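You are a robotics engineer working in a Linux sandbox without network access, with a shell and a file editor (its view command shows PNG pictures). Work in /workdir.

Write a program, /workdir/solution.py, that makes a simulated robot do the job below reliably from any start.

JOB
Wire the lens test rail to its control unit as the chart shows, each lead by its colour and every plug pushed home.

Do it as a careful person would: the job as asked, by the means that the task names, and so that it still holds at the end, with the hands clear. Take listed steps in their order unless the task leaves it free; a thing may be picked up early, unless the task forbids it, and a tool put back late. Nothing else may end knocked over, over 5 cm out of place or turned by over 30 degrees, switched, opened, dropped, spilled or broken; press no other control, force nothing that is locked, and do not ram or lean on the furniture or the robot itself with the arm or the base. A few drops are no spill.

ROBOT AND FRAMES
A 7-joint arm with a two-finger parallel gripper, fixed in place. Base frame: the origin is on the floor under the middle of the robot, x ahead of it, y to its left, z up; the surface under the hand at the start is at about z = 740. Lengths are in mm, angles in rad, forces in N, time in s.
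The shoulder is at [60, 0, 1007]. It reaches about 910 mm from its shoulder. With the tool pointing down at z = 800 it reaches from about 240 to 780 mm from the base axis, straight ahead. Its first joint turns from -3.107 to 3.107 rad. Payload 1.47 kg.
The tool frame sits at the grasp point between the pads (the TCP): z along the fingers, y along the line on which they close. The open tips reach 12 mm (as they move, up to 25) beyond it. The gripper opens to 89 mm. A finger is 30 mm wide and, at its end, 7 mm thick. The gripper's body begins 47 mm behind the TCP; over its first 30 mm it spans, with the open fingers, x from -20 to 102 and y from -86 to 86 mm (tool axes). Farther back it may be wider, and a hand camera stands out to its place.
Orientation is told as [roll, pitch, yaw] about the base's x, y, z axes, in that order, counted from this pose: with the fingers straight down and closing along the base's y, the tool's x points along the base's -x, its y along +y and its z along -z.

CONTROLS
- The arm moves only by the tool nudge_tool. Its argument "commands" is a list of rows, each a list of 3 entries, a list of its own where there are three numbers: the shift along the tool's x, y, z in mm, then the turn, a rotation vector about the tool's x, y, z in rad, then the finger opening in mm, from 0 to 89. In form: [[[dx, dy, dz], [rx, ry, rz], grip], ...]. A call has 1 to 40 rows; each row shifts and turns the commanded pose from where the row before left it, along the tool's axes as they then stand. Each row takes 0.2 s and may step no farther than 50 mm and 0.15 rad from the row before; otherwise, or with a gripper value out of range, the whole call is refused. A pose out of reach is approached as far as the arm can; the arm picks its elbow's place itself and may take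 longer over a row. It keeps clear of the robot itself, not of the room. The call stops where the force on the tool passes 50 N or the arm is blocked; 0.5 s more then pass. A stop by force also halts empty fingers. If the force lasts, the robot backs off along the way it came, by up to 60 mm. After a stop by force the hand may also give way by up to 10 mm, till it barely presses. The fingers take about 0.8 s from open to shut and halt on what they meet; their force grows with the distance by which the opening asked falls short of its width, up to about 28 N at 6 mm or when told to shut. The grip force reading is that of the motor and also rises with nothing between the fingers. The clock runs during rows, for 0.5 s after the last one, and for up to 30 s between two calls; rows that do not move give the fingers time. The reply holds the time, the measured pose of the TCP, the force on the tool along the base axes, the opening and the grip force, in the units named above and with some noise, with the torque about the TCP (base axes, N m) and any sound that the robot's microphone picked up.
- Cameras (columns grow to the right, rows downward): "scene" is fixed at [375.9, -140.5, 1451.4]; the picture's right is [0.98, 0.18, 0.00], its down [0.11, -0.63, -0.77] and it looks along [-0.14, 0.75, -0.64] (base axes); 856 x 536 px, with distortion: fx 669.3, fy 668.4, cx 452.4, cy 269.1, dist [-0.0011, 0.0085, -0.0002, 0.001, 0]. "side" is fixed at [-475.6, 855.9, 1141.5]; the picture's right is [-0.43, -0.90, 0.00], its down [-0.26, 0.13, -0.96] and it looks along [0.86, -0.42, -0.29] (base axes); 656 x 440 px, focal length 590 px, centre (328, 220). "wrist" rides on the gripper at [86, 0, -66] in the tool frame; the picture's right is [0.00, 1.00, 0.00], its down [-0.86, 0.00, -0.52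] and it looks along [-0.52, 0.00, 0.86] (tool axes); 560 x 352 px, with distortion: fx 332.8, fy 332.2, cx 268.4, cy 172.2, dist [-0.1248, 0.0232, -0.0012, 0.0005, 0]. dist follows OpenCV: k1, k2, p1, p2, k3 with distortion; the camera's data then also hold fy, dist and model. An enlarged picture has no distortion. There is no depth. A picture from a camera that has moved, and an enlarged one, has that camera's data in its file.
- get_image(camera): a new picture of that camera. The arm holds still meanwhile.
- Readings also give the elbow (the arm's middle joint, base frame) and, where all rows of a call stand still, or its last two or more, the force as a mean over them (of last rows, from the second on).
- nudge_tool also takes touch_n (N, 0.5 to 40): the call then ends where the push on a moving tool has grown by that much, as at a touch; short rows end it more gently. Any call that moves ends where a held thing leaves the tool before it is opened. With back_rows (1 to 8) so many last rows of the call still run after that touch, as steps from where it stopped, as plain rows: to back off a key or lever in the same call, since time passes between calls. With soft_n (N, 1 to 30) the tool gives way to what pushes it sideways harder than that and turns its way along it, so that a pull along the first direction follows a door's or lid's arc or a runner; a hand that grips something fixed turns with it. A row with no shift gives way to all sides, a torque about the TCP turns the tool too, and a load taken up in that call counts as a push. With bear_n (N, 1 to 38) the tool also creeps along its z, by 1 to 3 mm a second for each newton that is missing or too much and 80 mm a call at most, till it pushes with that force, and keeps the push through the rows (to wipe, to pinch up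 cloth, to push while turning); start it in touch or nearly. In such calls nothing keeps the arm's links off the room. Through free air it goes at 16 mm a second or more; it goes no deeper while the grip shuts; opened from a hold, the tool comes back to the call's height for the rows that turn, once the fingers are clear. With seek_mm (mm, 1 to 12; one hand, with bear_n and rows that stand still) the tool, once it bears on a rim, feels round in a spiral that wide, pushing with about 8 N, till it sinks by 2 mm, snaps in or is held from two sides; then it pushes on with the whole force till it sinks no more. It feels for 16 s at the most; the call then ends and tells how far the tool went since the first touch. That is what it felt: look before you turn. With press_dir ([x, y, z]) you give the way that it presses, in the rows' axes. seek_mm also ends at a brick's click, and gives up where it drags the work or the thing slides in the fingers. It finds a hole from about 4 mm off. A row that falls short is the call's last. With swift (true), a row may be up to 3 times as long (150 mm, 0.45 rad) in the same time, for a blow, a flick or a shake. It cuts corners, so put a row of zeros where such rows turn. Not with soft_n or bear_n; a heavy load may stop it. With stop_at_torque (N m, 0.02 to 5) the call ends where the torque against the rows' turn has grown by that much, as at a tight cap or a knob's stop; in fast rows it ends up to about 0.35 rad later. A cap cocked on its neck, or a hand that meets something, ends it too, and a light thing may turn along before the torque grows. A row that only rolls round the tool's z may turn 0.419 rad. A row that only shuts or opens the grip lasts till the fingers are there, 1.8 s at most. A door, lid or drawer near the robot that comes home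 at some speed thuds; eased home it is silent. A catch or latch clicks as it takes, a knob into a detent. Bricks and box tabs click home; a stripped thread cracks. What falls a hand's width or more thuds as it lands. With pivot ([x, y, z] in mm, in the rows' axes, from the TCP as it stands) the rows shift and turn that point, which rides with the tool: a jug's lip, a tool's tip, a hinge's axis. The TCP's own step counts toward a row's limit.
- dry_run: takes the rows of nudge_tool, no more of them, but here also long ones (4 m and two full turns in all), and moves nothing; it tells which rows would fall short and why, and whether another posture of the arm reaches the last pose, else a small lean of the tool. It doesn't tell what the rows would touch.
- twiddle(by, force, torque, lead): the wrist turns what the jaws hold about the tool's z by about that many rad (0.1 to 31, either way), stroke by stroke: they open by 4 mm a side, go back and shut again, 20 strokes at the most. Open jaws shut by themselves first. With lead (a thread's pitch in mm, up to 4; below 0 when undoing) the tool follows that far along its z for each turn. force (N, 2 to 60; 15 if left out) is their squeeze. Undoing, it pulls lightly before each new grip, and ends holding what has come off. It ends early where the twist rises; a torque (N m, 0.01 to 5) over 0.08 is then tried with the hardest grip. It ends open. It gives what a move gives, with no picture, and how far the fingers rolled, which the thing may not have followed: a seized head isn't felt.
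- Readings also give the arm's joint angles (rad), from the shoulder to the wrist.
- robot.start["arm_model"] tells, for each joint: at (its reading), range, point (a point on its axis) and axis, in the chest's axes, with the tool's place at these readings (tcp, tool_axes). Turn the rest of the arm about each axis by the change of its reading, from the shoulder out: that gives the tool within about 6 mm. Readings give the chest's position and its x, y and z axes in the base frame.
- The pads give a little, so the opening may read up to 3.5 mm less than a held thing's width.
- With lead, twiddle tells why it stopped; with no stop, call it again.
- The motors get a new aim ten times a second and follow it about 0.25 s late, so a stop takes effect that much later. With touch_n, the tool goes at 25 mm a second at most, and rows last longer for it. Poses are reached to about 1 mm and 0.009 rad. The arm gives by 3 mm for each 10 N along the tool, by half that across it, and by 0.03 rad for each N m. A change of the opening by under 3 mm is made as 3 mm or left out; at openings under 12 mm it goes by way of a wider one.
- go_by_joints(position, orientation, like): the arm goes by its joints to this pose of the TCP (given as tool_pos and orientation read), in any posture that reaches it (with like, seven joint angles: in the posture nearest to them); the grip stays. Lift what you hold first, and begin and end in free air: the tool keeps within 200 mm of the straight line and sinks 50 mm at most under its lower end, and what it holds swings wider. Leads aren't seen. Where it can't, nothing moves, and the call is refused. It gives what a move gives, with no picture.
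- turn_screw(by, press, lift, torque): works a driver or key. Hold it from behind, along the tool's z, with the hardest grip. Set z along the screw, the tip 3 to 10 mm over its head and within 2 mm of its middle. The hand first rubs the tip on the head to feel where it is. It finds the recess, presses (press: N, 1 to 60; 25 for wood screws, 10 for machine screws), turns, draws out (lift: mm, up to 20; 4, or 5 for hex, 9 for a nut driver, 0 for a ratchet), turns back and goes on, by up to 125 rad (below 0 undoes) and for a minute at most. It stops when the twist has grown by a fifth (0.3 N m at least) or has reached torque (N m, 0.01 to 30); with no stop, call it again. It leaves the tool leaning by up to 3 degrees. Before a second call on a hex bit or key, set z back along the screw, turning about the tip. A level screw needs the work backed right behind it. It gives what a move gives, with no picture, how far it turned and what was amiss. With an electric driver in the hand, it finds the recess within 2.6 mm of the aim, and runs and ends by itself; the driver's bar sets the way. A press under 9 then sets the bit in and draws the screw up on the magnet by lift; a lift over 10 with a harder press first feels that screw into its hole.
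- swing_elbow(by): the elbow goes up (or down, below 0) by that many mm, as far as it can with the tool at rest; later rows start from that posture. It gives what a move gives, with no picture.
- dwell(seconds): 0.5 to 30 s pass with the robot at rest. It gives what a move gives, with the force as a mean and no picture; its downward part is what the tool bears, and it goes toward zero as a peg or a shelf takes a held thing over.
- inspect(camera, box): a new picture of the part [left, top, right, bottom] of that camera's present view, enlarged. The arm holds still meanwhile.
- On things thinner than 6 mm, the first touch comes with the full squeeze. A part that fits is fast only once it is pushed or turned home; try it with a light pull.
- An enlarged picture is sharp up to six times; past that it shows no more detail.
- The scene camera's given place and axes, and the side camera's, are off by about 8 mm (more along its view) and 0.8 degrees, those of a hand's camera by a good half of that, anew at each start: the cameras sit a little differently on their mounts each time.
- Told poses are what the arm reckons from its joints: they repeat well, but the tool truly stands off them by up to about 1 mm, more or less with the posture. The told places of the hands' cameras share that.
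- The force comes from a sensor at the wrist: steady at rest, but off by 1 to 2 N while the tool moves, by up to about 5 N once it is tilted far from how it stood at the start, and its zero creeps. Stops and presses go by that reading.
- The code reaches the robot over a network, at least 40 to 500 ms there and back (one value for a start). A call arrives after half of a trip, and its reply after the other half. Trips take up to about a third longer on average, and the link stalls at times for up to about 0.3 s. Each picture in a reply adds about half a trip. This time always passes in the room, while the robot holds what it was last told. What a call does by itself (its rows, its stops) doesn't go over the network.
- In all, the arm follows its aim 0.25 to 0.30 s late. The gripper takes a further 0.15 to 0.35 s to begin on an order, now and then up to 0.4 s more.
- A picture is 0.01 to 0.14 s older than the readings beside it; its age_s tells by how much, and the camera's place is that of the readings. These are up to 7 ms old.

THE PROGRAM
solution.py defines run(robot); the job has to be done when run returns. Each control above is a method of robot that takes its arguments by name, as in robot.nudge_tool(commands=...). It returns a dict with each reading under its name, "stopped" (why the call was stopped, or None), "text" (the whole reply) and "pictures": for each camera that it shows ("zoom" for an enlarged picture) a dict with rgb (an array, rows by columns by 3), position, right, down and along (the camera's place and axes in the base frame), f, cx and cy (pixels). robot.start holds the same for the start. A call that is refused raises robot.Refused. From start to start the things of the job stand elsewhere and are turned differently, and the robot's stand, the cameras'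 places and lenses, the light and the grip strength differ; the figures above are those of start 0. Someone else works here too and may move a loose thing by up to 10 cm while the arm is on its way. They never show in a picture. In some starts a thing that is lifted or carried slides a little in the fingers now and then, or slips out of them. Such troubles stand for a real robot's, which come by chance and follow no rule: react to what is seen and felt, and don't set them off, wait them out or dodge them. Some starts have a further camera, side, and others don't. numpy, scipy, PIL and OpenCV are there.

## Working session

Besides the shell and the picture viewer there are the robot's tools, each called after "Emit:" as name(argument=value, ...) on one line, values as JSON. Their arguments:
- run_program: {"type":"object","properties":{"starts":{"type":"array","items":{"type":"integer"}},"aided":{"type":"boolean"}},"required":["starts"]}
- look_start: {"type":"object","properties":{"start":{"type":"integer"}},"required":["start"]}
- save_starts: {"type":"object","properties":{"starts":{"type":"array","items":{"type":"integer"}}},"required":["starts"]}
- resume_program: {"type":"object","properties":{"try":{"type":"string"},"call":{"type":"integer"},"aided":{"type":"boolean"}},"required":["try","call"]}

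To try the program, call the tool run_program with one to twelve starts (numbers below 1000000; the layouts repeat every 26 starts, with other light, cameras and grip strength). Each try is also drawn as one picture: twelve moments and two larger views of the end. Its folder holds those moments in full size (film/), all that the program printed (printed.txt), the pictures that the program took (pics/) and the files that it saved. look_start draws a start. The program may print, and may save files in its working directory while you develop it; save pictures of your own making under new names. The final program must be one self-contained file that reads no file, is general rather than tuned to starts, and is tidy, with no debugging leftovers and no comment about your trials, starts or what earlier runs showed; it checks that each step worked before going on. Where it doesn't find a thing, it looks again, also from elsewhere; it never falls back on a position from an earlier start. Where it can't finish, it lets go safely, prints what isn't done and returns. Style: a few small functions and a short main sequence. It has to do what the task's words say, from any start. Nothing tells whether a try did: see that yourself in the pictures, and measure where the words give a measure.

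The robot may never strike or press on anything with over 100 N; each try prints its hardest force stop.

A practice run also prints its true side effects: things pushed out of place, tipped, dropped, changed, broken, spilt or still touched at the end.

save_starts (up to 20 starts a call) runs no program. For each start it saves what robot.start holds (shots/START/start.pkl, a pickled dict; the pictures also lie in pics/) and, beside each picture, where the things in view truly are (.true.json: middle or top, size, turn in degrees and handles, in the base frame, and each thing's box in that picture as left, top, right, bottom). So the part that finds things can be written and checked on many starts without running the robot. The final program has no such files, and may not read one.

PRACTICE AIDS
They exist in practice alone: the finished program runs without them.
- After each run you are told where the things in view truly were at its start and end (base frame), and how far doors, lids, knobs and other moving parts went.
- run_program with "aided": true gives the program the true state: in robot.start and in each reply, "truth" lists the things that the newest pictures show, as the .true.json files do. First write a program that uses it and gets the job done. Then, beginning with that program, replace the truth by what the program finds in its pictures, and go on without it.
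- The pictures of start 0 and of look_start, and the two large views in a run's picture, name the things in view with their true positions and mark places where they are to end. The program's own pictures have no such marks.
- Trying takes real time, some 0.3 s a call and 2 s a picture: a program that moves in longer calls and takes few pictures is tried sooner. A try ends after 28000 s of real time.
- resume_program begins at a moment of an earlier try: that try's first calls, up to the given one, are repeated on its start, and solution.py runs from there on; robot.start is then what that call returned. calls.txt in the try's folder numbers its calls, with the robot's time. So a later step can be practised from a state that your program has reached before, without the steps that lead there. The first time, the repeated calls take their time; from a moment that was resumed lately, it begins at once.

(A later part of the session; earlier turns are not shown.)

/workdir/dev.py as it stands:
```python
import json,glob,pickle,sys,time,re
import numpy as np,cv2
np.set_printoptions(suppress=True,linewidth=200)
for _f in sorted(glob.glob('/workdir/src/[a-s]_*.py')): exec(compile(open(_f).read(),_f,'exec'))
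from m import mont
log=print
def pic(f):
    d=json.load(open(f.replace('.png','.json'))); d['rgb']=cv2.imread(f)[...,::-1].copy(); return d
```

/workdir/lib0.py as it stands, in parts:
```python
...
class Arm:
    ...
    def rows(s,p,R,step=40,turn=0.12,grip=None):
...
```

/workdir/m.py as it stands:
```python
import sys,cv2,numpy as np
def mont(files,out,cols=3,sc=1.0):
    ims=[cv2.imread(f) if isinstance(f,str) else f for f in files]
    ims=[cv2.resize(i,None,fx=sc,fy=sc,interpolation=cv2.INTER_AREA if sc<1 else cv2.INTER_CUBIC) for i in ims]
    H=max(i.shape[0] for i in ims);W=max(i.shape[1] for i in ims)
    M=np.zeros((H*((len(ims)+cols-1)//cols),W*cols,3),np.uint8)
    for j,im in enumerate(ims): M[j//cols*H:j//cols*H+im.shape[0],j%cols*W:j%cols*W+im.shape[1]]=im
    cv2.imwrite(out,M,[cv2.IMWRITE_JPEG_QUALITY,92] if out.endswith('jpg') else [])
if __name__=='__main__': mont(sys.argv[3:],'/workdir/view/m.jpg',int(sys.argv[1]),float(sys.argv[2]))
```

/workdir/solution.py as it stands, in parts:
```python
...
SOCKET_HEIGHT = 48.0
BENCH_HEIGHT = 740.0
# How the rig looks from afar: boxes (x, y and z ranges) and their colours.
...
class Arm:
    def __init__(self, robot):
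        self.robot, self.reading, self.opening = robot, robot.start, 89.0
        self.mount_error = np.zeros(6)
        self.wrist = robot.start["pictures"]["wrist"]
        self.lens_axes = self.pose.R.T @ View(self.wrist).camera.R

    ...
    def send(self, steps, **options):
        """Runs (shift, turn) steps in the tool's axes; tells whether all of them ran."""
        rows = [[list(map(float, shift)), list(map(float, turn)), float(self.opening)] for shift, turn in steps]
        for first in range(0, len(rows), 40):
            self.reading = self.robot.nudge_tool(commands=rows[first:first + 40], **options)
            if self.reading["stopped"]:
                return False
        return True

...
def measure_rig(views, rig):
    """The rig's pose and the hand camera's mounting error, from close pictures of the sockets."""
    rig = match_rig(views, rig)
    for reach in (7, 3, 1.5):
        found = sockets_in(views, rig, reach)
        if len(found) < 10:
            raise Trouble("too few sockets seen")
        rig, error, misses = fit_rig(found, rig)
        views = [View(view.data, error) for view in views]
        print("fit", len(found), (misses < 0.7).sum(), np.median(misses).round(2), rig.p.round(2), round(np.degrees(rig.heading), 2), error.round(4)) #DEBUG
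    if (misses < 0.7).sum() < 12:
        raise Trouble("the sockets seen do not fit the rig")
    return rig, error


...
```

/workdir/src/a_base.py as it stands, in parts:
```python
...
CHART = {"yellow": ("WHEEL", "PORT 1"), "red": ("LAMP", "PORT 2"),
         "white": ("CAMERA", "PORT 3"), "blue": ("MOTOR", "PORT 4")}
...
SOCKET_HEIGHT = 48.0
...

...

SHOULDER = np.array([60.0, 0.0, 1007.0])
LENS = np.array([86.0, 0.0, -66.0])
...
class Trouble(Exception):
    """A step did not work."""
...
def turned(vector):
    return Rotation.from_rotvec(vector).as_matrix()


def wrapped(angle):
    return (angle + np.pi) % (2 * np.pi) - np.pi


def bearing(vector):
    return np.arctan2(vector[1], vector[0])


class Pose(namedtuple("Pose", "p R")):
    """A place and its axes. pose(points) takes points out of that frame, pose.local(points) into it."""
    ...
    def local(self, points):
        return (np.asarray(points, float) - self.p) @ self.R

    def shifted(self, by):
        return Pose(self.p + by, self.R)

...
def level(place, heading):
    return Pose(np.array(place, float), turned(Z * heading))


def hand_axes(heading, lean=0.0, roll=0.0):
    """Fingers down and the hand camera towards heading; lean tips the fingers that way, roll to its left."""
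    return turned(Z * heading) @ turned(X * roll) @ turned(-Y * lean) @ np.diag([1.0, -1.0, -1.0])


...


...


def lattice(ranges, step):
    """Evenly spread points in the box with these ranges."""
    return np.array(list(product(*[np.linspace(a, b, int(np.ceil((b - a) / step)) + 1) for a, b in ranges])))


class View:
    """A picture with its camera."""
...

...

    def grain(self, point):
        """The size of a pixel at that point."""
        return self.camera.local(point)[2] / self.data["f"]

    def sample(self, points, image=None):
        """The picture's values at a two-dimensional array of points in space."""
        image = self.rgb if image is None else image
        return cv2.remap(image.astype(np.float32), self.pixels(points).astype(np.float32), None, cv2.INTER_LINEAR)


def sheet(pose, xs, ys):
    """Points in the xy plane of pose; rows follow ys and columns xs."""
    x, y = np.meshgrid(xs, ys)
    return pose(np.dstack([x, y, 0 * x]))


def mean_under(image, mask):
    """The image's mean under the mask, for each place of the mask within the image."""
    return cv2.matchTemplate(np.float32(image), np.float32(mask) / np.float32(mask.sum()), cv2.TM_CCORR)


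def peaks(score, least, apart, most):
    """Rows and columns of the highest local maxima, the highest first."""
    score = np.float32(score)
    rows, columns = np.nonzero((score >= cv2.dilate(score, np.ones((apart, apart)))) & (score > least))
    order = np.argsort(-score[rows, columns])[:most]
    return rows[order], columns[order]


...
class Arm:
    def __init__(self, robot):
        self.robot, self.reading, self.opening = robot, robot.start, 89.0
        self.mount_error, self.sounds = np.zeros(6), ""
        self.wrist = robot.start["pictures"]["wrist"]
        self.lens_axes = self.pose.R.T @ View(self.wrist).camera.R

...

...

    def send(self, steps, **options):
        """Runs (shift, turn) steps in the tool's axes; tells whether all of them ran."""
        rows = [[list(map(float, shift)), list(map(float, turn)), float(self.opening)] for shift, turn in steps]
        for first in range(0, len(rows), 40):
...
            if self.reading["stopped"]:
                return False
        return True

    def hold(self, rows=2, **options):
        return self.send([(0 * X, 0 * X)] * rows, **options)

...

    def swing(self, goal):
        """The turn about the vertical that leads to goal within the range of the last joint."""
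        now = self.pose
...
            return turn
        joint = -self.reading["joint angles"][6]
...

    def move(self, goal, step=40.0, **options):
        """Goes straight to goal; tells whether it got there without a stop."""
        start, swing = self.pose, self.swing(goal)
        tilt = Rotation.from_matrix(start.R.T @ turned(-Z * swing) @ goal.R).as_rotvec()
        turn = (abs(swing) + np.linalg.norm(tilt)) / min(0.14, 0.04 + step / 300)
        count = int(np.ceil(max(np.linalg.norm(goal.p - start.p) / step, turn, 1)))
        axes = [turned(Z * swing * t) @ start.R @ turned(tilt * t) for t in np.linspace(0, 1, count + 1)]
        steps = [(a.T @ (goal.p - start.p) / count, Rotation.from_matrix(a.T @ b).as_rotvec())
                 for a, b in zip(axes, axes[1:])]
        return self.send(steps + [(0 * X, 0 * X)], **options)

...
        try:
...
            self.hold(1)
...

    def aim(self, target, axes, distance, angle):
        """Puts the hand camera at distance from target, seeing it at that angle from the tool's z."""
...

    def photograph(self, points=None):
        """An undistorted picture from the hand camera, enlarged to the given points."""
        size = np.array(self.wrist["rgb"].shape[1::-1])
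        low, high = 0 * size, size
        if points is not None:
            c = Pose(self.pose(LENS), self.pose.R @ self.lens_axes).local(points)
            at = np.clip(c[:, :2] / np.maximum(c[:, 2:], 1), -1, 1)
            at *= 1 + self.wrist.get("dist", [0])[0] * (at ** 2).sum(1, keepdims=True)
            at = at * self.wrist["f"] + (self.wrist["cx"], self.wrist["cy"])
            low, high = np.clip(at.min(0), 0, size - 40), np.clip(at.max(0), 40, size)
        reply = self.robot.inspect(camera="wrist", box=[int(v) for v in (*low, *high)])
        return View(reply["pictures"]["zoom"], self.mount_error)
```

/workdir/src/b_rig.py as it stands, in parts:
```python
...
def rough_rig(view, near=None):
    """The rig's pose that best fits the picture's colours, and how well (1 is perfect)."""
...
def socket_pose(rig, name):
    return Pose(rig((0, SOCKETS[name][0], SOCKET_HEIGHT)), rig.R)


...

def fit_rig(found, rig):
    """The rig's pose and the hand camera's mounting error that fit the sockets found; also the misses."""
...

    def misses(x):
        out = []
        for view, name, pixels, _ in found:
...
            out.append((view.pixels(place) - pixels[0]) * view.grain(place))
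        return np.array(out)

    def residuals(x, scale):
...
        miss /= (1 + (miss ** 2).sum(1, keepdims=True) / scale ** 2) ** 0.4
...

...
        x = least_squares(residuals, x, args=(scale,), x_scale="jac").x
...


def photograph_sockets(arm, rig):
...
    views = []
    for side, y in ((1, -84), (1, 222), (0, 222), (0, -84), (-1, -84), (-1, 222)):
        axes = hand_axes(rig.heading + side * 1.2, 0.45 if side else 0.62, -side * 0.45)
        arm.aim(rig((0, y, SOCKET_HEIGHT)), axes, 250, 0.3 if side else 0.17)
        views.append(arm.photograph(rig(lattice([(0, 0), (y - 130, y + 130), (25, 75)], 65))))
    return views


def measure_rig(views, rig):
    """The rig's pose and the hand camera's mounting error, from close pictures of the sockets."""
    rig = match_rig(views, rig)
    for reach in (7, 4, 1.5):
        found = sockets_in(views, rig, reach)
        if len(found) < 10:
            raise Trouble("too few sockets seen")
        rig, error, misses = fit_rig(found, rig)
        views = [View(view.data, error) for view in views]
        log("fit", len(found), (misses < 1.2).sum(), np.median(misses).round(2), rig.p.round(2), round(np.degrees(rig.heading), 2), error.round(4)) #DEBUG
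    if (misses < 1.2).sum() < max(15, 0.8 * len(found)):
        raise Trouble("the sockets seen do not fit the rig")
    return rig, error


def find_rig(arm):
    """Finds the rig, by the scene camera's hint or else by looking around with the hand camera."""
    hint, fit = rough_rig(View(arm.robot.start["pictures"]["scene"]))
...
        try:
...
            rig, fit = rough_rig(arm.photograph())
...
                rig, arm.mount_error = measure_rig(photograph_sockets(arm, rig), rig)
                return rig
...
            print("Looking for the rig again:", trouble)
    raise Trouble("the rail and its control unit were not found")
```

```bash
cd /workdir && python3 - <<'EOF'
s=open('src/a_base.py').read()
a=s.index('    def swing(self, goal)'); b=s.index('    def photograph(self')
s=s[:a]+'''    def swing(self, goal):
        """The turn about the vertical that leads to goal within the range of the last joint."""
        now = self.pose
        turn = wrapped(goal.heading - now.heading)
        if abs(turn) < 0.6:
            return turn
        joint = -self.reading["joint angles"][6]
        twist = joint + wrapped(now.heading - outward(now) - joint)
        return wrapped(goal.heading - outward(goal)) - twist + wrapped(outward(goal) - outward(now))

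    def move(self, goal, step=40.0, **options):
        """Goes straight to goal; tells whether it got there without a stop."""
        start, swing = self.pose, self.swing(goal)
        tilt = Rotation.from_matrix(start.R.T @ turned(-Z * swing) @ goal.R).as_rotvec()
        turn = (abs(swing) + np.linalg.norm(tilt)) / min(0.14, 0.04 + step / 300)
        count = int(np.ceil(max(np.linalg.norm(goal.p - start.p) / step, turn, 1)))
        axes = [turned(Z * swing * t) @ start.R @ turned(tilt * t) for t in np.linspace(0, 1, count + 1)]
        steps = [(a.T @ (goal.p - start.p) / count, Rotation.from_matrix(a.T @ b).as_rotvec())
                 for a, b in zip(axes, axes[1:])]
        return self.send(steps + [(0 * X, 0 * X)], **options)

    def travel(self, goal):
        """Goes to goal through the air above the rig, into the posture with the elbow up."""
        out = outward(goal)
        angles = Rotation.from_matrix(goal.R @ np.diag([-1.0, 1.0, -1.0])).as_euler("xyz")
        posture = [out, 0.3, 0.0, 1.8, 0.0, 1.1, wrapped(out - goal.heading)]
        try:
            self.note(self.robot.go_by_joints(position=goal.p.tolist(), orientation=angles.tolist(),
                                              like=list(map(float, posture))))
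            self.hold(1)
        except self.robot.Refused:
            self.move(goal)
        if np.linalg.norm(self.pose.p - goal.p) > 25:
            raise Trouble("a viewpoint is out of reach")

    def aim(self, target, axes, distance, angle):
        """Puts the hand camera at distance from target, seeing it at that angle from the tool's z."""
        self.travel(Pose(target - axes @ (distance * np.array([-np.sin(angle), 0, np.cos(angle)]) + LENS), axes))

'''+s[b:]
s=s.replace('''            self.reading = self.robot.nudge_tool(commands=rows[first:first + 40], **options)
''','''            self.note(self.robot.nudge_tool(commands=rows[first:first + 40], **options))
''')
s=s.replace('''    def send(self, steps''','''    def note(self, reply):
        self.reading = reply
        self.sounds += str(reply.get("heard") or "")

    def send(self, steps''')
s=s.replace("self.mount_error = np.zeros(6)\n","self.mount_error, self.sounds = np.zeros(6), \"\"\n")
s=s.replace('''def lattice(''','''def wrist_point(hand):
    return hand((0, 0, -247))


def outward(hand):
    """The bearing of the arm for that pose of the hand."""
    return bearing(hand((0, 0, -120)) - SHOULDER)


def lattice(''')
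s=s.replace('''    def grain(self''','''    def spot(self, pixels, height):
        """Where the rays through these pixels meet the level plane at that height."""
        at = (np.asarray(pixels, float) - (self.data["cx"], self.data["cy"])) / self.data["f"]
        rays = np.insert(at, 2, 1, axis=-1) @ self.camera.R.T
        return self.camera.p + rays * (height - self.camera.p[2]) / np.minimum(rays[..., 2:], -0.01)

    def grain(self''')
s=s.replace('''SHOULDER = np''','''# Each kind of plug: half the width and height of its body, and the length of its pin.
# A plug's frame: origin at the front of its body, x along the pin.
Shape = namedtuple("Shape", "wide high pin")
PLUGS = {"yellow": Shape(6.5, 6.5, 10), "red": Shape(6.5, 6.5, 10),
         "white": Shape(8.5, 5.0, 9), "blue": Shape(6.5, 6.5, 14)}
BODY, RELIEF, CABLE, LEAD_LENGTH = 30.0, 10.0, 4.0, 520.0

SHOULDER = np''')
open('src/a_base.py','w').write(s)

s=open('src/b_rig.py').read()
a=s.index('def fit_rig'); b=s.index('def measure_rig')
s=s[:a]+'''def fit_rig(found, rig):
    """The rig's pose and the hand camera's mounting error that fit the sockets found; also the misses."""
    def pose(x):
        return level((x[0], x[1], BENCH_HEIGHT), x[2])

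    def misses(x):
        out = []
        for view, name, pixels, _ in found:
            view, place = View(view.data, x[3:]), socket_pose(pose(x), name).p
            out.append((view.pixels(place) - pixels[0]) * view.grain(place))
        return np.array(out)

    def residuals(x, scale):
        miss = misses(x) / 0.4
        miss /= (1 + (miss ** 2).sum(1, keepdims=True) / scale ** 2) ** 0.4
        return np.r_[miss.ravel(), x[3:6] / 5, x[6:] / 0.01]

    x = np.r_[rig.p[:2], rig.heading, np.zeros(6)]
    for scale in (20, 8, 4):
        x = least_squares(residuals, x, args=(scale,), x_scale="jac").x
    return pose(x), x[3:], np.linalg.norm(misses(x), axis=1)


def photograph_sockets(arm, rig):
    """Pictures of the rail's and the unit's sockets, each with the hand turned three ways."""
    views = []
    for side, y in ((1, -84), (1, 222), (0, 222), (0, -84), (-1, -84), (-1, 222)):
        axes = hand_axes(rig.heading + side * 1.2, 0.45 if side else 0.62, -side * 0.45)
        arm.aim(rig((0, y, SOCKET_HEIGHT)), axes, 250, 0.3 if side else 0.17)
        views.append(arm.photograph(rig(lattice([(0, 0), (y - 130, y + 130), (25, 75)], 65))))
    return views


'''+s[b:]
s=s.replace("(misses < 0.7).sum() < 12","(misses < 1.2).sum() < max(15, 0.8 * len(found))").replace("(misses < 0.7).sum(), np","(misses < 1.2).sum(), np")
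a=s.index('def find_rig')
s=s[:a]+'''def find_rig(arm):
    """Finds the rig, by the scene camera's hint or else by looking around with the hand camera."""
    hint, fit = rough_rig(View(arm.robot.start["pictures"]["scene"]))
    first = outward(arm.pose)
    hinted = [bearing(hint((0, 70, 0)) - SHOULDER) + a for a in (0, 0.1) if fit > 0.6]
    for out in hinted + [first + a for a in (0, -0.5, 0.5, -1, 1)]:
        try:
            arm.travel(Pose(level(SHOULDER, out)((440, 0, 85)), hand_axes(out, 0.75)))
            rig, fit = rough_rig(arm.photograph())
            log("rough", hint.p.round(), np.degrees(hint.heading).round(1), rig.p.round(1), np.degrees(rig.heading).round(1), fit) #DEBUG
            if fit > 0.68:
                rig, arm.mount_error = measure_rig(photograph_sockets(arm, rig), rig)
                return rig
        except Trouble as trouble:
            print("Looking for the rig again:", trouble)
    raise Trouble("the rail and its control unit were not found")
'''
open('src/b_rig.py','w').write(s)
EOF
cat > src/c_see.py <<'EOF'


# ---------------------------------------------------------------- seeing the leads

def ramp(value, zero, one):
    return np.clip((value - zero) / (one - zero), 0, 1)


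class Sight:
    """A picture sorted into the leads' colours and the bare bench, each as a soft mask."""

    def __init__(self, view):
        self.view = view
        light = np.log(cv2.GaussianBlur(view.rgb.astype(np.float32), (0, 0), 0.7) + 6)
        red, green, blue = light[..., 0] - light[..., 1], light[..., 1], light[..., 2] - light[..., 1]
        teal = (red < -0.25) & (abs(blue) < 0.2)
        usual = np.median(green[teal]) if teal.any() else np.median(green)
        blue = blue - (np.median(blue[teal]) if teal.any() else 0)
        self.masks = {
            "red": ramp(red, 0.2, 0.5) * ramp(blue, -0.8, -0.5),
            "yellow": ramp(blue, -0.25, -0.5) * ramp(red, 0.7, 0.45),
            "blue": ramp(blue, 0.12, 0.3),
            "white": ramp(abs(red), 0.22, 0.12) * ramp(abs(blue), 0.25, 0.15) * ramp(green - usual, -0.55, -0.25)}
        self.masks["bench"] = ramp(red, -0.08, -0.2) * ramp(blue, -0.3, -0.15) * ramp(blue, 0.3, 0.12)
        self.masks["leads"] = sum(self.masks[colour] for colour in CHART)

    def amount(self, name, points):
        """How much of that colour shows at each point of an array of any shape."""
        points = np.asarray(points)
        flat = np.resize(points, (points.size // 3000 + 1, 1000, 3))
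        return self.view.sample(flat, self.masks[name]).ravel()[:points.size // 3].reshape(points.shape[:-1])


def flat(*boxes, step=2.0):
    """Points of the boxes (x range, y range) in the xy plane and of their mirror images in y."""
    points = np.vstack([lattice([*box, (0, 0)], step) for box in boxes])
    return np.vstack([points, points * (1, -1, 1)])


def spread(guesses, points, height):
    """The points of a level thing for each guess (x, y, heading) of its pose."""
    places = guesses * (1, 1, 0) + Z * height
    return points @ turned(guesses[:, 2:] * Z).transpose(0, 2, 1) + places[:, None]


def plug_likeness(sight, colour, guesses, height):
    """How much each guess (x, y, heading) looks like a plug of that colour: 1 is perfect."""
    wide, _, pin = PLUGS[colour]
    shell = 7.2 if colour == "white" else 0.5
    inside = [flat(((-BODY + 1, -1), (wide - 1.2, wide - 1.2)), step=1.5), flat(((-BODY + 4, -4), (1.5, 3.5))),
              flat(((-1.5, -1.5), (1, wide - 1.5)), ((-BODY + 1.5, -BODY + 1.5), (1, wide - 1.5)), step=1),
              flat(((-BODY - RELIEF - 4, -BODY - 2), (0.8, 0.8)))]
    outside = [flat(((-BODY, 0), (wide + 1.2, wide + 2.7)), step=1.5),
               flat(((1.5, 3.5), (shell, wide)), ((pin + 3, pin + 9), (0.5, 2.5)), step=1),
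               flat(((-BODY - 3.5, -BODY - 1.5), (5.2, wide + 0.5)), step=1)]
    own = [sight.amount(colour, spread(guesses, points, height)) for points in inside + outside]
    hidden = [sight.amount("leads", spread(guesses, points, height)) - seen for points, seen in zip(inside, own)]
    filled = [(seen + 0.5 * other).mean(1) for seen, other in zip(own, hidden)]
    return np.mean(filled, 0) - np.mean([seen.mean(1) for seen in own[len(inside):]], 0)


def fit_plug(sight, colour, middle):
    """The pose of the plug whose body lies near middle, and its likeness."""
    height = BENCH_HEIGHT + PLUGS[colour].high
    near = lattice([(-6, 6), (-6, 6)], 3) + middle[:2]
    guesses = np.array([(*place, turn) for place in near for turn in np.arange(0, 2 * np.pi, np.pi / 16)])

    def fronts(guesses):
        return guesses + BODY / 2 * np.column_stack([np.cos(guesses[:, 2]), np.sin(guesses[:, 2]), 0 * guesses[:, 2]])

    for step in (1.5, 1, 0.5, 0.25):
        best = guesses[np.argsort(-plug_likeness(sight, colour, fronts(guesses), height))[:8]]
        guesses = (best[:, None] + lattice([(-1, 1)] * 3, 1) * (step, step, step / 18)).reshape(-1, 3)
    likeness = plug_likeness(sight, colour, fronts(guesses), height)
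    x, y, heading = fronts(guesses)[likeness.argmax()]
    return level((x, y, height), heading), likeness.max()


def find_plugs(sight, rig, colour):
    """The poses of the plugs of that colour that lie on the bench in front of the rig, the clearest first."""
    points = sheet(rig.shifted(Z * PLUGS[colour].high), np.arange(-BENCH_DEPTH - 10, 0), np.arange(-450, 600))
    x, y = np.meshgrid(*[np.arange(-7, 8)] * 2)
    mask = sight.amount(colour, points)
    blobs = mean_under(mask, np.hypot(x, y) < 6)
    found = []
    for row, column in zip(*peaks(cv2.GaussianBlur(blobs, (0, 0), 3), 0.42, 21, 8)):
        found.append(fit_plug(sight, colour, points[row + 7, column + 7]))
    plugs = []
    for plug, likeness in sorted(found, key=lambda fit: -fit[1]):
        apart = all(np.linalg.norm(plug(-X * 15) - other(-X * 15)) > 11 for other in plugs)
        log("  cand", colour, rig.local(plug.p).round(1), round(np.degrees(wrapped(plug.heading - rig.heading)), 1), round(float(likeness), 2)) #DEBUG
        if likeness > 0.45 and apart:
            plugs.append(plug)
    return plugs
EOF
sed -i 's/^BENCH_HEIGHT = 740.0/BENCH_HEIGHT, BENCH_DEPTH = 740.0, 270.0/' src/a_base.py
cat > x7.py <<'EOF'
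from dev import *
import dev
L=[]
dev.log=lambda *a:L.append(a)
ims=[]
for run in sorted(glob.glob('runs/012_start*/data.pkl')):
    D=pickle.load(open(run,'rb')); rig=Pose(*D['rig'])
    def errs(plug,c):
        best=None
        for t in D['truth']:
            if not t['name'].startswith(c): continue
            h=np.radians(t['yaw']+90); T=level(t['centre'],h); T=level(T(X*(20-PLUGS[c].pin/2)),h)
            e=np.r_[T.local(plug.p)[:2],np.degrees(wrapped(plug.heading-h))]
            if best is None or np.hypot(*e[:2])<np.hypot(*best[:2]): best=e
        return best
    t0=time.time(); S=Sight(View(D['ov'],D['err'])); E=[];L.clear()
    for c in CHART: E+=[errs(p,c) for p in find_plugs(S,rig,c)]
    sc=sorted(l[-1] for l in L)
    out=f"{run[9:16]} n{len(E)} max{abs(np.array(E)).max(0).round(1)} sc{sc[-9:-6]} t{time.time()-t0:.1f} |"
    for d,t in D['close']:
        c=t['name'].split()[0]; s=Sight(View(d,D['err'])); p,l=fit_plug(s,c,np.array(t['centre']))
        out+=f" {c[0]}{errs(p,c).round(1)}{l:.2f}"
    print(out)
    M=S.masks; ims.append(np.uint8(255*np.clip(np.dstack([M['blue']+M['white'],M['yellow']+M['white']+.3*M['bench'],M['red']+M['yellow']+M['white']]),0,1))[:240])
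mont(ims[:9],'view/m.jpg',3,1)
EOF
python3 x7.py
```

```text
start1/ n26 max[463.7  70.4 173.7] sc[0.72, 0.72, 0.72] t1.2 | y[-0.5  6.   0.2]1.00 r[-0.8  5.4 -0.7]1.00 w[-1.4  6.  -0.5]0.96 b[-1.8  4.4 -1. ]1.00
start10 n24 max[264.   89.7 178.7] sc[0.69, 0.73, 0.74] t1.2 | y[0.4 0.3 0.3]1.00 r[ 0.6  0.3 -1. ]1.00 w[-0.4 -0.9  0.5]0.98 b[ 0.1  0.2 -0.9]1.00
start11 n26 max[302.  135.3 177. ] sc[0.67, 0.77, 0.81] t1.2 | y[ 0.5 -0.4 -1. ]1.00 r[ 1.2  0.3 -0.4]1.00 w[ 0.7 -1.2  0. ]1.00 b[-0.2  1.3  1.5]1.00
start13 n27 max[311.1 110.9 179.3] sc[0.73, 0.76, 0.76] t1.2 | y[-0.9  0.3 -0.5]1.00 r[ 1.  -0.6 -0.8]1.00 w[-0.8  1.  -0.1]1.00 b[ 1.2 -1.7 -1.6]1.00
start3/ n26 max[479.   23.8 174.3] sc[0.71, 0.72, 0.73] t1.2 | y[-0.8  1.  -0.2]1.00 r[ 1.2 -1.5 -0.8]1.00 w[-0.9  0.3 -0.1]1.00 b[ 0.3 -1.7 -0.8]1.00
start4/ n26 max[288.9  86.5 178.2] sc[0.73, 0.76, 0.78] t1.2 | y[ 0.4 -0.8 -0.4]1.00 r[-0.3 -0.   0.1]1.00 w[-0.7 -1.5  0.2]0.97 b[-1.2 -0.1 -1.3]1.00
start5/ n28 max[349.7 256.3 177.4] sc[0.71, 0.76, 0.82] t1.1 | y[-1.2 -0.5  0.7]1.00 r[ 1.2 -0.1 -0.9]1.00 w[-1.7 -0.   0.6]0.99 b[ 1.   1.2 -0.3]1.00
start6/ n27 max[440.3 150.8 177.6] sc[0.7, 0.71, 0.72] t1.2 | y[-0.3  0.5  0.2]1.00 r[ 1.3 -0.5 -1.2]1.00 w[-1.3 -0.2 -0.5]0.99 b[ 0.6  0.2 -0.7]1.00
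start8/ n24 max[400.8  87.3 179.5] sc[0.66, 0.66, 0.71] t1.1 | y[ 0.3  1.8 -0.4]1.00 r[ 0.7 -1.4 -0.9]1.00 w[-0.7  1.1  0.7]0.92 b[-0.3 -2.3 -2. ]1.00
start9/ n26 max[297.7  19.8 177.3] sc[0.57, 0.72, 0.72] t1.1 | y[-0.8  2.   0.5]1.00 r[ 1.2 -2.  -0.6]1.00 w[-0.5  0.2  0.6]1.00 b[ 0.3 -1.7 -0.7]1.00
```

View /workdir/view/m.jpg

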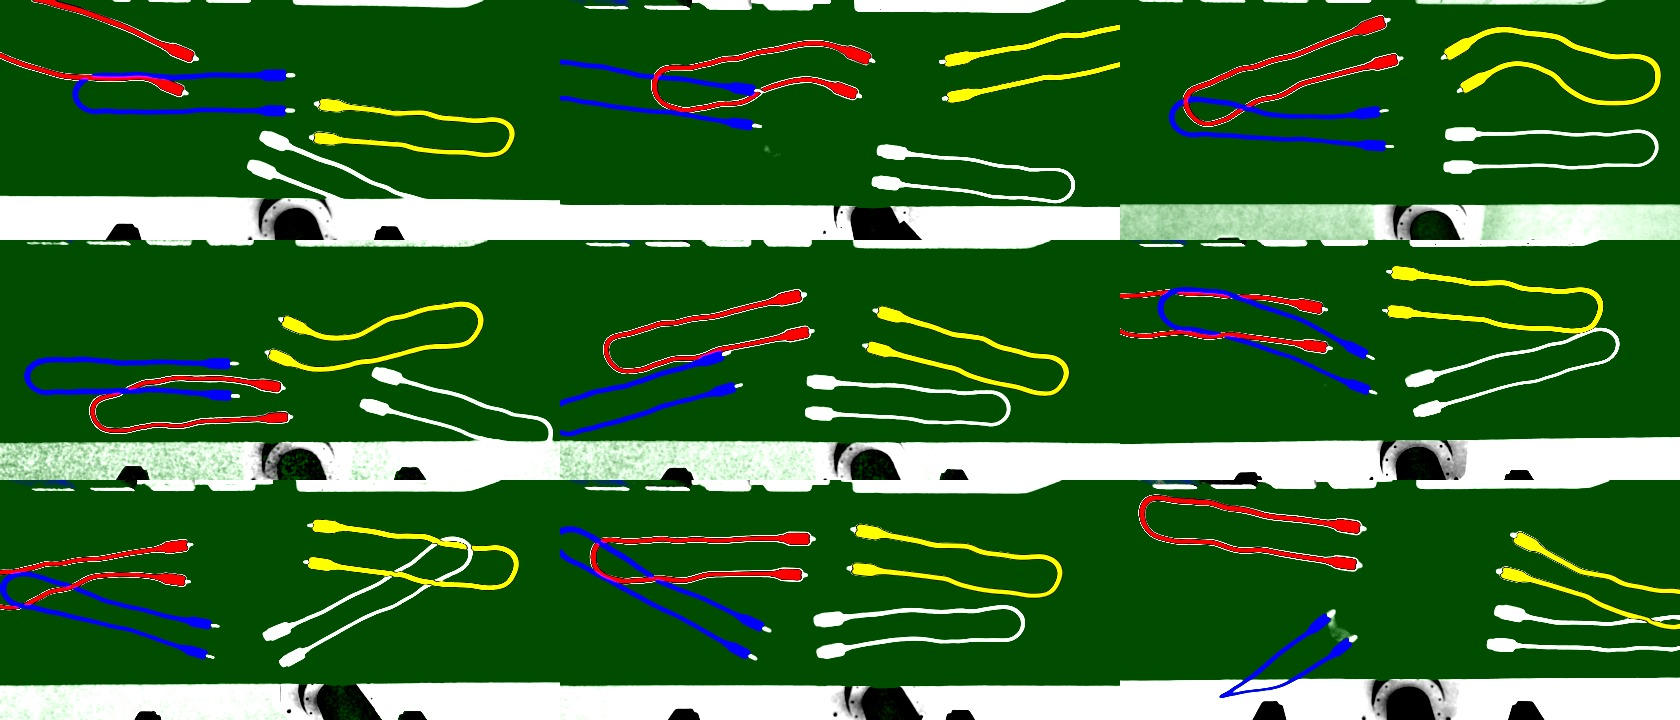

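```bash
cd /workdir && python3 - <<'EOF'
s=open('src/c_see.py').read()
a=s.index('    def __init__(self, view):'); b=s.index('    def amount(')
s=s[:a]+'''    def __init__(self, view, shaded=False):
        self.view = view
        light = np.log(cv2.GaussianBlur(view.rgb.astype(np.float32), (0, 0), 0.6) + 4)
        red, green, blue = light[..., 0] - light[..., 1], light[..., 1], light[..., 2] - light[..., 1]
        teal = np.float32(red < -0.27) * (abs(blue) < 0.2) + 1e-4
        blue = blue - np.average(blue, weights=teal)
        around = cv2.GaussianBlur(green * teal, (0, 0), 25) / cv2.GaussianBlur(teal, (0, 0), 25)
        bright = ramp(green, 3.8, 4.1) if shaded else ramp(green - around, 0.2, 0.55)
        self.masks = {"red": ramp(red, 0.15, 0.6) * ramp(blue, -0.8, -0.5),
                      "yellow": ramp(blue, -0.33, -0.7) * ramp(red, 0.7, 0.45),
                      "blue": ramp(blue, 0.15, 0.4),
                      "white": ramp(abs(red), 0.25, 0.13) * ramp(abs(blue), 0.25, 0.15) * bright}
        self.masks["leads"] = sum(self.masks.values())
        self.masks["bench"] = ramp(red, -0.02, -0.16) * ramp(abs(blue), 0.35, 0.2) * (1 - self.masks["white"])

'''+s[b:]
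s=s.replace("0.42, 21, 8","0.5, 21, 8").replace("likeness > 0.45","likeness > 0.58")
open('src/c_see.py','w').write(s)
EOF
python3 x7.py
```

```text
start1/ n9 max[163.9  10.   10.7] sc[0.74, 0.84, 0.88] t0.6 | y[-1.2  6.2  0.9]1.00 r[-0.9  4.6 -0.7]1.00 w[-0.7  6.5 -0.5]1.00 b[-1.5  4.  -1. ]1.00
start10 n8 max[1.5 1.7 1.4] sc[0.54, 0.88, 0.89] t0.8 | y[-0.   0.5  1.8]1.00 r[ 0.2  0.4 -0.3]1.00 w[ 0.  -0.2 -0.3]1.00 b[0.1 0.6 0.7]1.00
start11 n9 max[254.7  56.8 162.3] sc[0.61, 0.89, 0.9] t0.5 | y[0.4 0.7 1.4]1.00 r[ 1.2  0.3 -0.4]1.00 w[ 0.9 -0.7  0. ]1.00 b[-0.2  1.1  0.7]1.00
start13 n10 max[190.3  11.7 167.1] sc[0.68, 0.86, 0.88] t0.8 | y[-0.6  0.2 -1.3]1.00 r[ 1.2 -0.3 -0. ]1.00 w[-0.5  1.5 -0. ]1.00 b[ 1.4 -1.3 -0.8]1.00
start3/ n9 max[290.4   3.7 171.2] sc[0.58, 0.83, 0.84] t0.8 | y[-0.5  1.1 -0.2]1.00 r[ 1.  -1.5 -1.5]1.00 w[-0.7  0.9  0. ]1.00 b[ 0.6 -1.4  0.8]1.00
start4/ n14 max[287.9  76.4 162.8] sc[0.7, 0.9, 0.9] t0.9 | y[ 0.6 -0.7  0.3]1.00 r[-0.   0.3  1. ]1.00 w[ 0.9 -1.6 -0.6]1.00 b[-0.6  0.4  0.3]1.00
start5/ n11 max[288.8  15.3 177.4] sc[0.67, 0.84, 0.89] t0.8 | y[-0.7 -1.  -1.5]1.00 r[ 1.2  0.2 -0.8]1.00 w[-1.2  0.5  0.6]1.00 b[ 0.8  1.1 -0.2]1.00
start6/ n15 max[291.7  24.8 175.2] sc[0.64, 0.81, 0.85] t0.6 | y[-0.3  1.1  2.5]0.99 r[ 1.  -0.3 -1.2]1.00 w[-1.2  0.2 -0.5]1.00 b[ 0.2 -0.1 -0.8]0.99
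start8/ n8 max[1.1 1.7 1.6] sc[0.54, 0.88, 0.9] t0.5 | y[-0.1  2.3  2. ]1.00 r[ 0.7 -1.4 -0.9]1.00 w[-0.2  1.4  0. ]1.00 b[ 0.2 -1.8 -0.4]1.00
start9/ n8 max[1.5 1.6 0.7] sc[0.48, 0.84, 0.88] t0.5 | y[-0.   2.5  2.1]1.00 r[ 0.9 -1.9 -1.4]1.00 w[-1.1  0.3 -1. ]1.00 b[ 0.5 -1.7 -1.6]1.00
```

```bash
cd /workdir && cat > x8.py <<'EOF'
from dev import *
import dev
L=[]
dev.log=lambda *a:L.append(a)
ims=[]
for run in sorted(glob.glob('runs/012_start*/data.pkl')):
    D=pickle.load(open(run,'rb')); rig=Pose(*D['rig'])
    S=Sight(View(D['ov'],D['err']));L.clear()
    for c in CHART: find_plugs(S,rig,c)
    for l in L:
        if 0.55<l[-1]<0.8:
            P=level(rig(l[2]),np.radians(l[3])+rig.heading); pts=sheet(P,np.arange(-60,30,.5),np.arange(-20,20,.5))
            im=np.vstack([np.uint8(S.view.sample(pts))[...,::-1],np.uint8(255*np.clip(S.amount(l[1],pts),0,1))[...,None].repeat(3,2)])
            cv2.putText(im,f"{l[1][0]} {l[-1]}",(2,12),0,.45,(255,0,255)); ims.append(im)
mont(ims[:21],'view/m.jpg',7,1)
EOF
python3 x8.py
```

```text
(no output)
```

View /workdir/view/m.jpg

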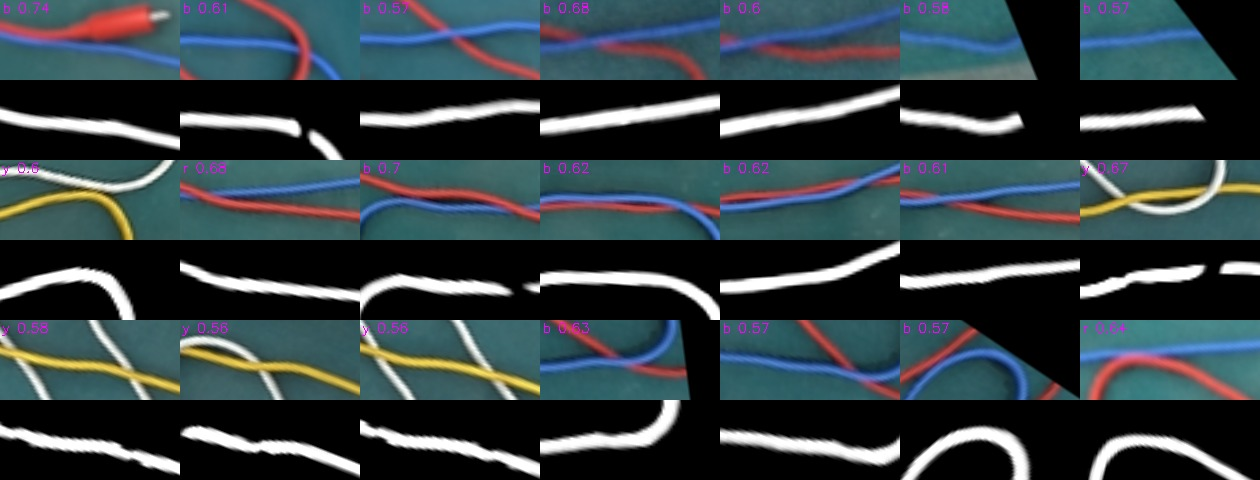

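```bash
cd /workdir && python3 - <<'EOF'
s=open('src/c_see.py').read()
a=s.index('class Sight:'); b=s.index('def flat(')
s=s[:a]+'''def colour_masks(view, shaded):
    """Soft masks of the leads' colours, of all leads together and of the bare bench."""
    light = np.log(cv2.GaussianBlur(view.rgb.astype(np.float32), (0, 0), 0.6) + 4)
    red, green, blue = light[..., 0] - light[..., 1], light[..., 1], light[..., 2] - light[..., 1]
    teal = np.float32(red < -0.27) * (abs(blue) < 0.2) + 1e-4
    blue = blue - np.average(blue, weights=teal)
    around = cv2.GaussianBlur(green * teal, (0, 0), 25) / cv2.GaussianBlur(teal, (0, 0), 25)
    bright = ramp(green, 3.8, 4.1) if shaded else ramp(green - around, 0.2, 0.55)
    masks = {"red": ramp(red, 0.15, 0.6) * ramp(blue, -0.8, -0.5),
             "yellow": ramp(blue, -0.33, -0.7) * ramp(red, 0.7, 0.45),
             "blue": ramp(blue, 0.15, 0.4),
             "white": ramp(abs(red), 0.25, 0.13) * ramp(abs(blue), 0.25, 0.15) * bright}
    masks["leads"] = sum(masks.values())
    masks["bench"] = ramp(red, -0.02, -0.16) * ramp(abs(blue), 0.35, 0.2) * (1 - masks["white"])
    return {name: cv2.GaussianBlur(mask, (0, 0), 1.5 if view.data["f"] > 700 else 0.4) for name, mask in masks.items()}


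class Sight:
    """Pictures sorted by colour."""

    def __init__(self, *views, shaded=False):
        self.layers = [(view, colour_masks(view, shaded)) for view in views]

    def amount(self, name, points):
        """How much of that colour shows at each point of an array of any shape."""
        rows = np.resize(points, (points.size // 3000 + 1, 1000, 3))
        seen = np.max([view.sample(rows, masks[name]) for view, masks in self.layers], 0)
        return seen.ravel()[:points.size // 3].reshape(points.shape[:-1])


'''+s[b:]
a=s.index('def plug_likeness'); b=s.index('def fit_plug')
s=s[:a]+'''def plug_likeness(sight, colour, guesses, height):
    """How much each guess (x, y, heading) looks like a plug of that colour: 1 is perfect."""
    wide, _, pin = PLUGS[colour]
    shell = 7.2 if colour == "white" else 0.5
    flanks = [lattice([(-BODY + 2, -2), (y, y), (0, 0)], 2) for y in (wide - 1, 1 - wide)]
    inside = flanks + [flat(((-1, -1), (1, wide - 2)), ((-BODY + 1, -BODY + 1), (1, wide - 2))),
                       flat(((-BODY - RELIEF, -4), (1.5, 1.5)), step=4)]
    outside = [flat(((-BODY, 0), (wide + 1, wide + 1))),
               flat(((1, 2.5), (shell, wide)), ((pin + 3, pin + 9), (1.5, 1.5))),
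               flat(((-BODY - 3, -BODY - 1), (5.2, wide + 0.5)))]
    own = [sight.amount(colour, spread(guesses, points, height)).mean(1) for points in inside + outside]
    filled = [0.6 * seen + 0.4 * np.minimum(sight.amount("leads", spread(guesses, points, height)), 1).mean(1)
              for points, seen in zip(inside, own)]
    return (np.minimum(*filled[:2]) + np.mean(filled, 0)) / 2 - np.mean(own[len(inside):], 0)


'''+s[b:]
s=s.replace("likeness > 0.58","likeness > 0.5")
open('src/c_see.py','w').write(s)
EOF
python3 x7.py
```

```text
start1/ n8 max[7.  7.4 1.1] sc[0.41, 0.69, 0.71] t0.4 | y[-1.   5.8  0.1]1.00 r[-1.   5.1  0.1]1.00 w[-1.1  6.1 -0.5]1.00 b[-1.5  4.6 -0.2]1.00Traceback (most recent call last):
  File "/workdir/x7.py", line 24, in <module>
    M=S.masks; ims.append(np.uint8(255*np.clip(np.dstack([M['blue']+M['white'],M['yellow']+M['white']+.3*M['bench'],M['red']+M['yellow']+M['white']]),0,1))[:240])
      ^^^^^^^
AttributeError: 'Sight' object has no attribute 'masks'
```

```bash
cd /workdir && sed -i '/M=S.masks/d;/^mont(/d' x7.py && python3 x7.py | cut -c1-150; grep -h "go_by_joints" -A1 runs/012_start5/calls.txt | head -4; grep -n "heard" -r e*.py | head -3
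```

```text
start1/ n8 max[7.  7.4 1.1] sc[0.41, 0.69, 0.71] t0.3 | y[-1.   5.8  0.1]1.00 r[-1.   5.1  0.1]1.00 w[-1.1  6.1 -0.5]1.00 b[-1.5  4.6 -0.2]1.00
start10 n8 max[1.5 2.  2.1] sc[0.33, 0.73, 0.73] t0.4 | y[-0.1 -0.5 -0.5]1.00 r[-0.   1.  -0.3]1.00 w[-0.8 -0.6  0.5]1.00 b[0.1 1.  0.7]1.00
start11 n8 max[1.4 2.2 1.6] sc[0.4, 0.74, 0.77] t0.3 | y[-0.   0.1  0.6]1.00 r[ 1.   0.2 -0.4]1.00 w[ 0.2 -1.1  0. ]1.00 b[0.2 0.9 0. ]1.00
start13 n8 max[1.8 1.8 1.5] sc[0.37, 0.71, 0.74] t0.4 | y[-0.7  0.4  0.3]1.00 r[ 1.2 -0.2  0.1]1.00 w[-1.1  0.9 -0.1]1.00 b[ 1.2 -0.9  0. ]1.00
start3/ n8 max[1.6 2.4 1.6] sc[0.32, 0.66, 0.68] t0.4 | y[-0.8  1.4  1.4]1.00 r[ 1.  -0.8 -0.8]1.00 w[-1.1  0.5  0. ]1.00 b[ 0.4 -1.   0.8]1.00
start4/ n8 max[2.6 1.2 1. ] sc[0.38, 0.75, 0.76] t0.5 | y[ 0.3 -1.1  0.4]1.00 r[-0.4  0.2  1. ]0.94 w[ 0.  -1.4  0.2]1.00 b[-0.7  0.7  0.3]1.00
start5/ n8 max[1.1 1.3 2.4] sc[0.42, 0.69, 0.74] t0.4 | y[-0.6 -0.9 -0.1]1.00 r[ 0.7  0.6 -0.1]1.00 w[-1.4  0.1  0.5]1.00 b[ 0.5  1.3 -0.2]1.00
start6/ n8 max[0.6 1.8 1.2] sc[0.38, 0.67, 0.7] t0.3 | y[0.2 0.5 1. ]0.99 r[1.  0.4 0.4]1.00 w[-1.2  0.2  0.3]1.00 b[ 0.3  0.3 -0.8]0.99
start8/ n8 max[1.2 1.9 0.8] sc[0.29, 0.74, 0.75] t0.3 | y[0.1 1.9 1. ]1.00 r[ 0.5 -1.4 -0.1]0.99 w[-0.6  1.  -0.1]1.00 b[ 0.2 -1.8 -0.4]1.00
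start9/ n8 max[1.5 1.7 1.3] sc[0.29, 0.7, 0.73] t0.3 | y[0.1 2.  1.3]1.00 r[ 0.7 -1.7 -0.5]1.00 w[-0.6  0.2 -0.2]1.00 b[ 0.3 -1.7 -1.5]1.00
1 4.4 s go_by_joints
2 6.7 s nudge_tool
```

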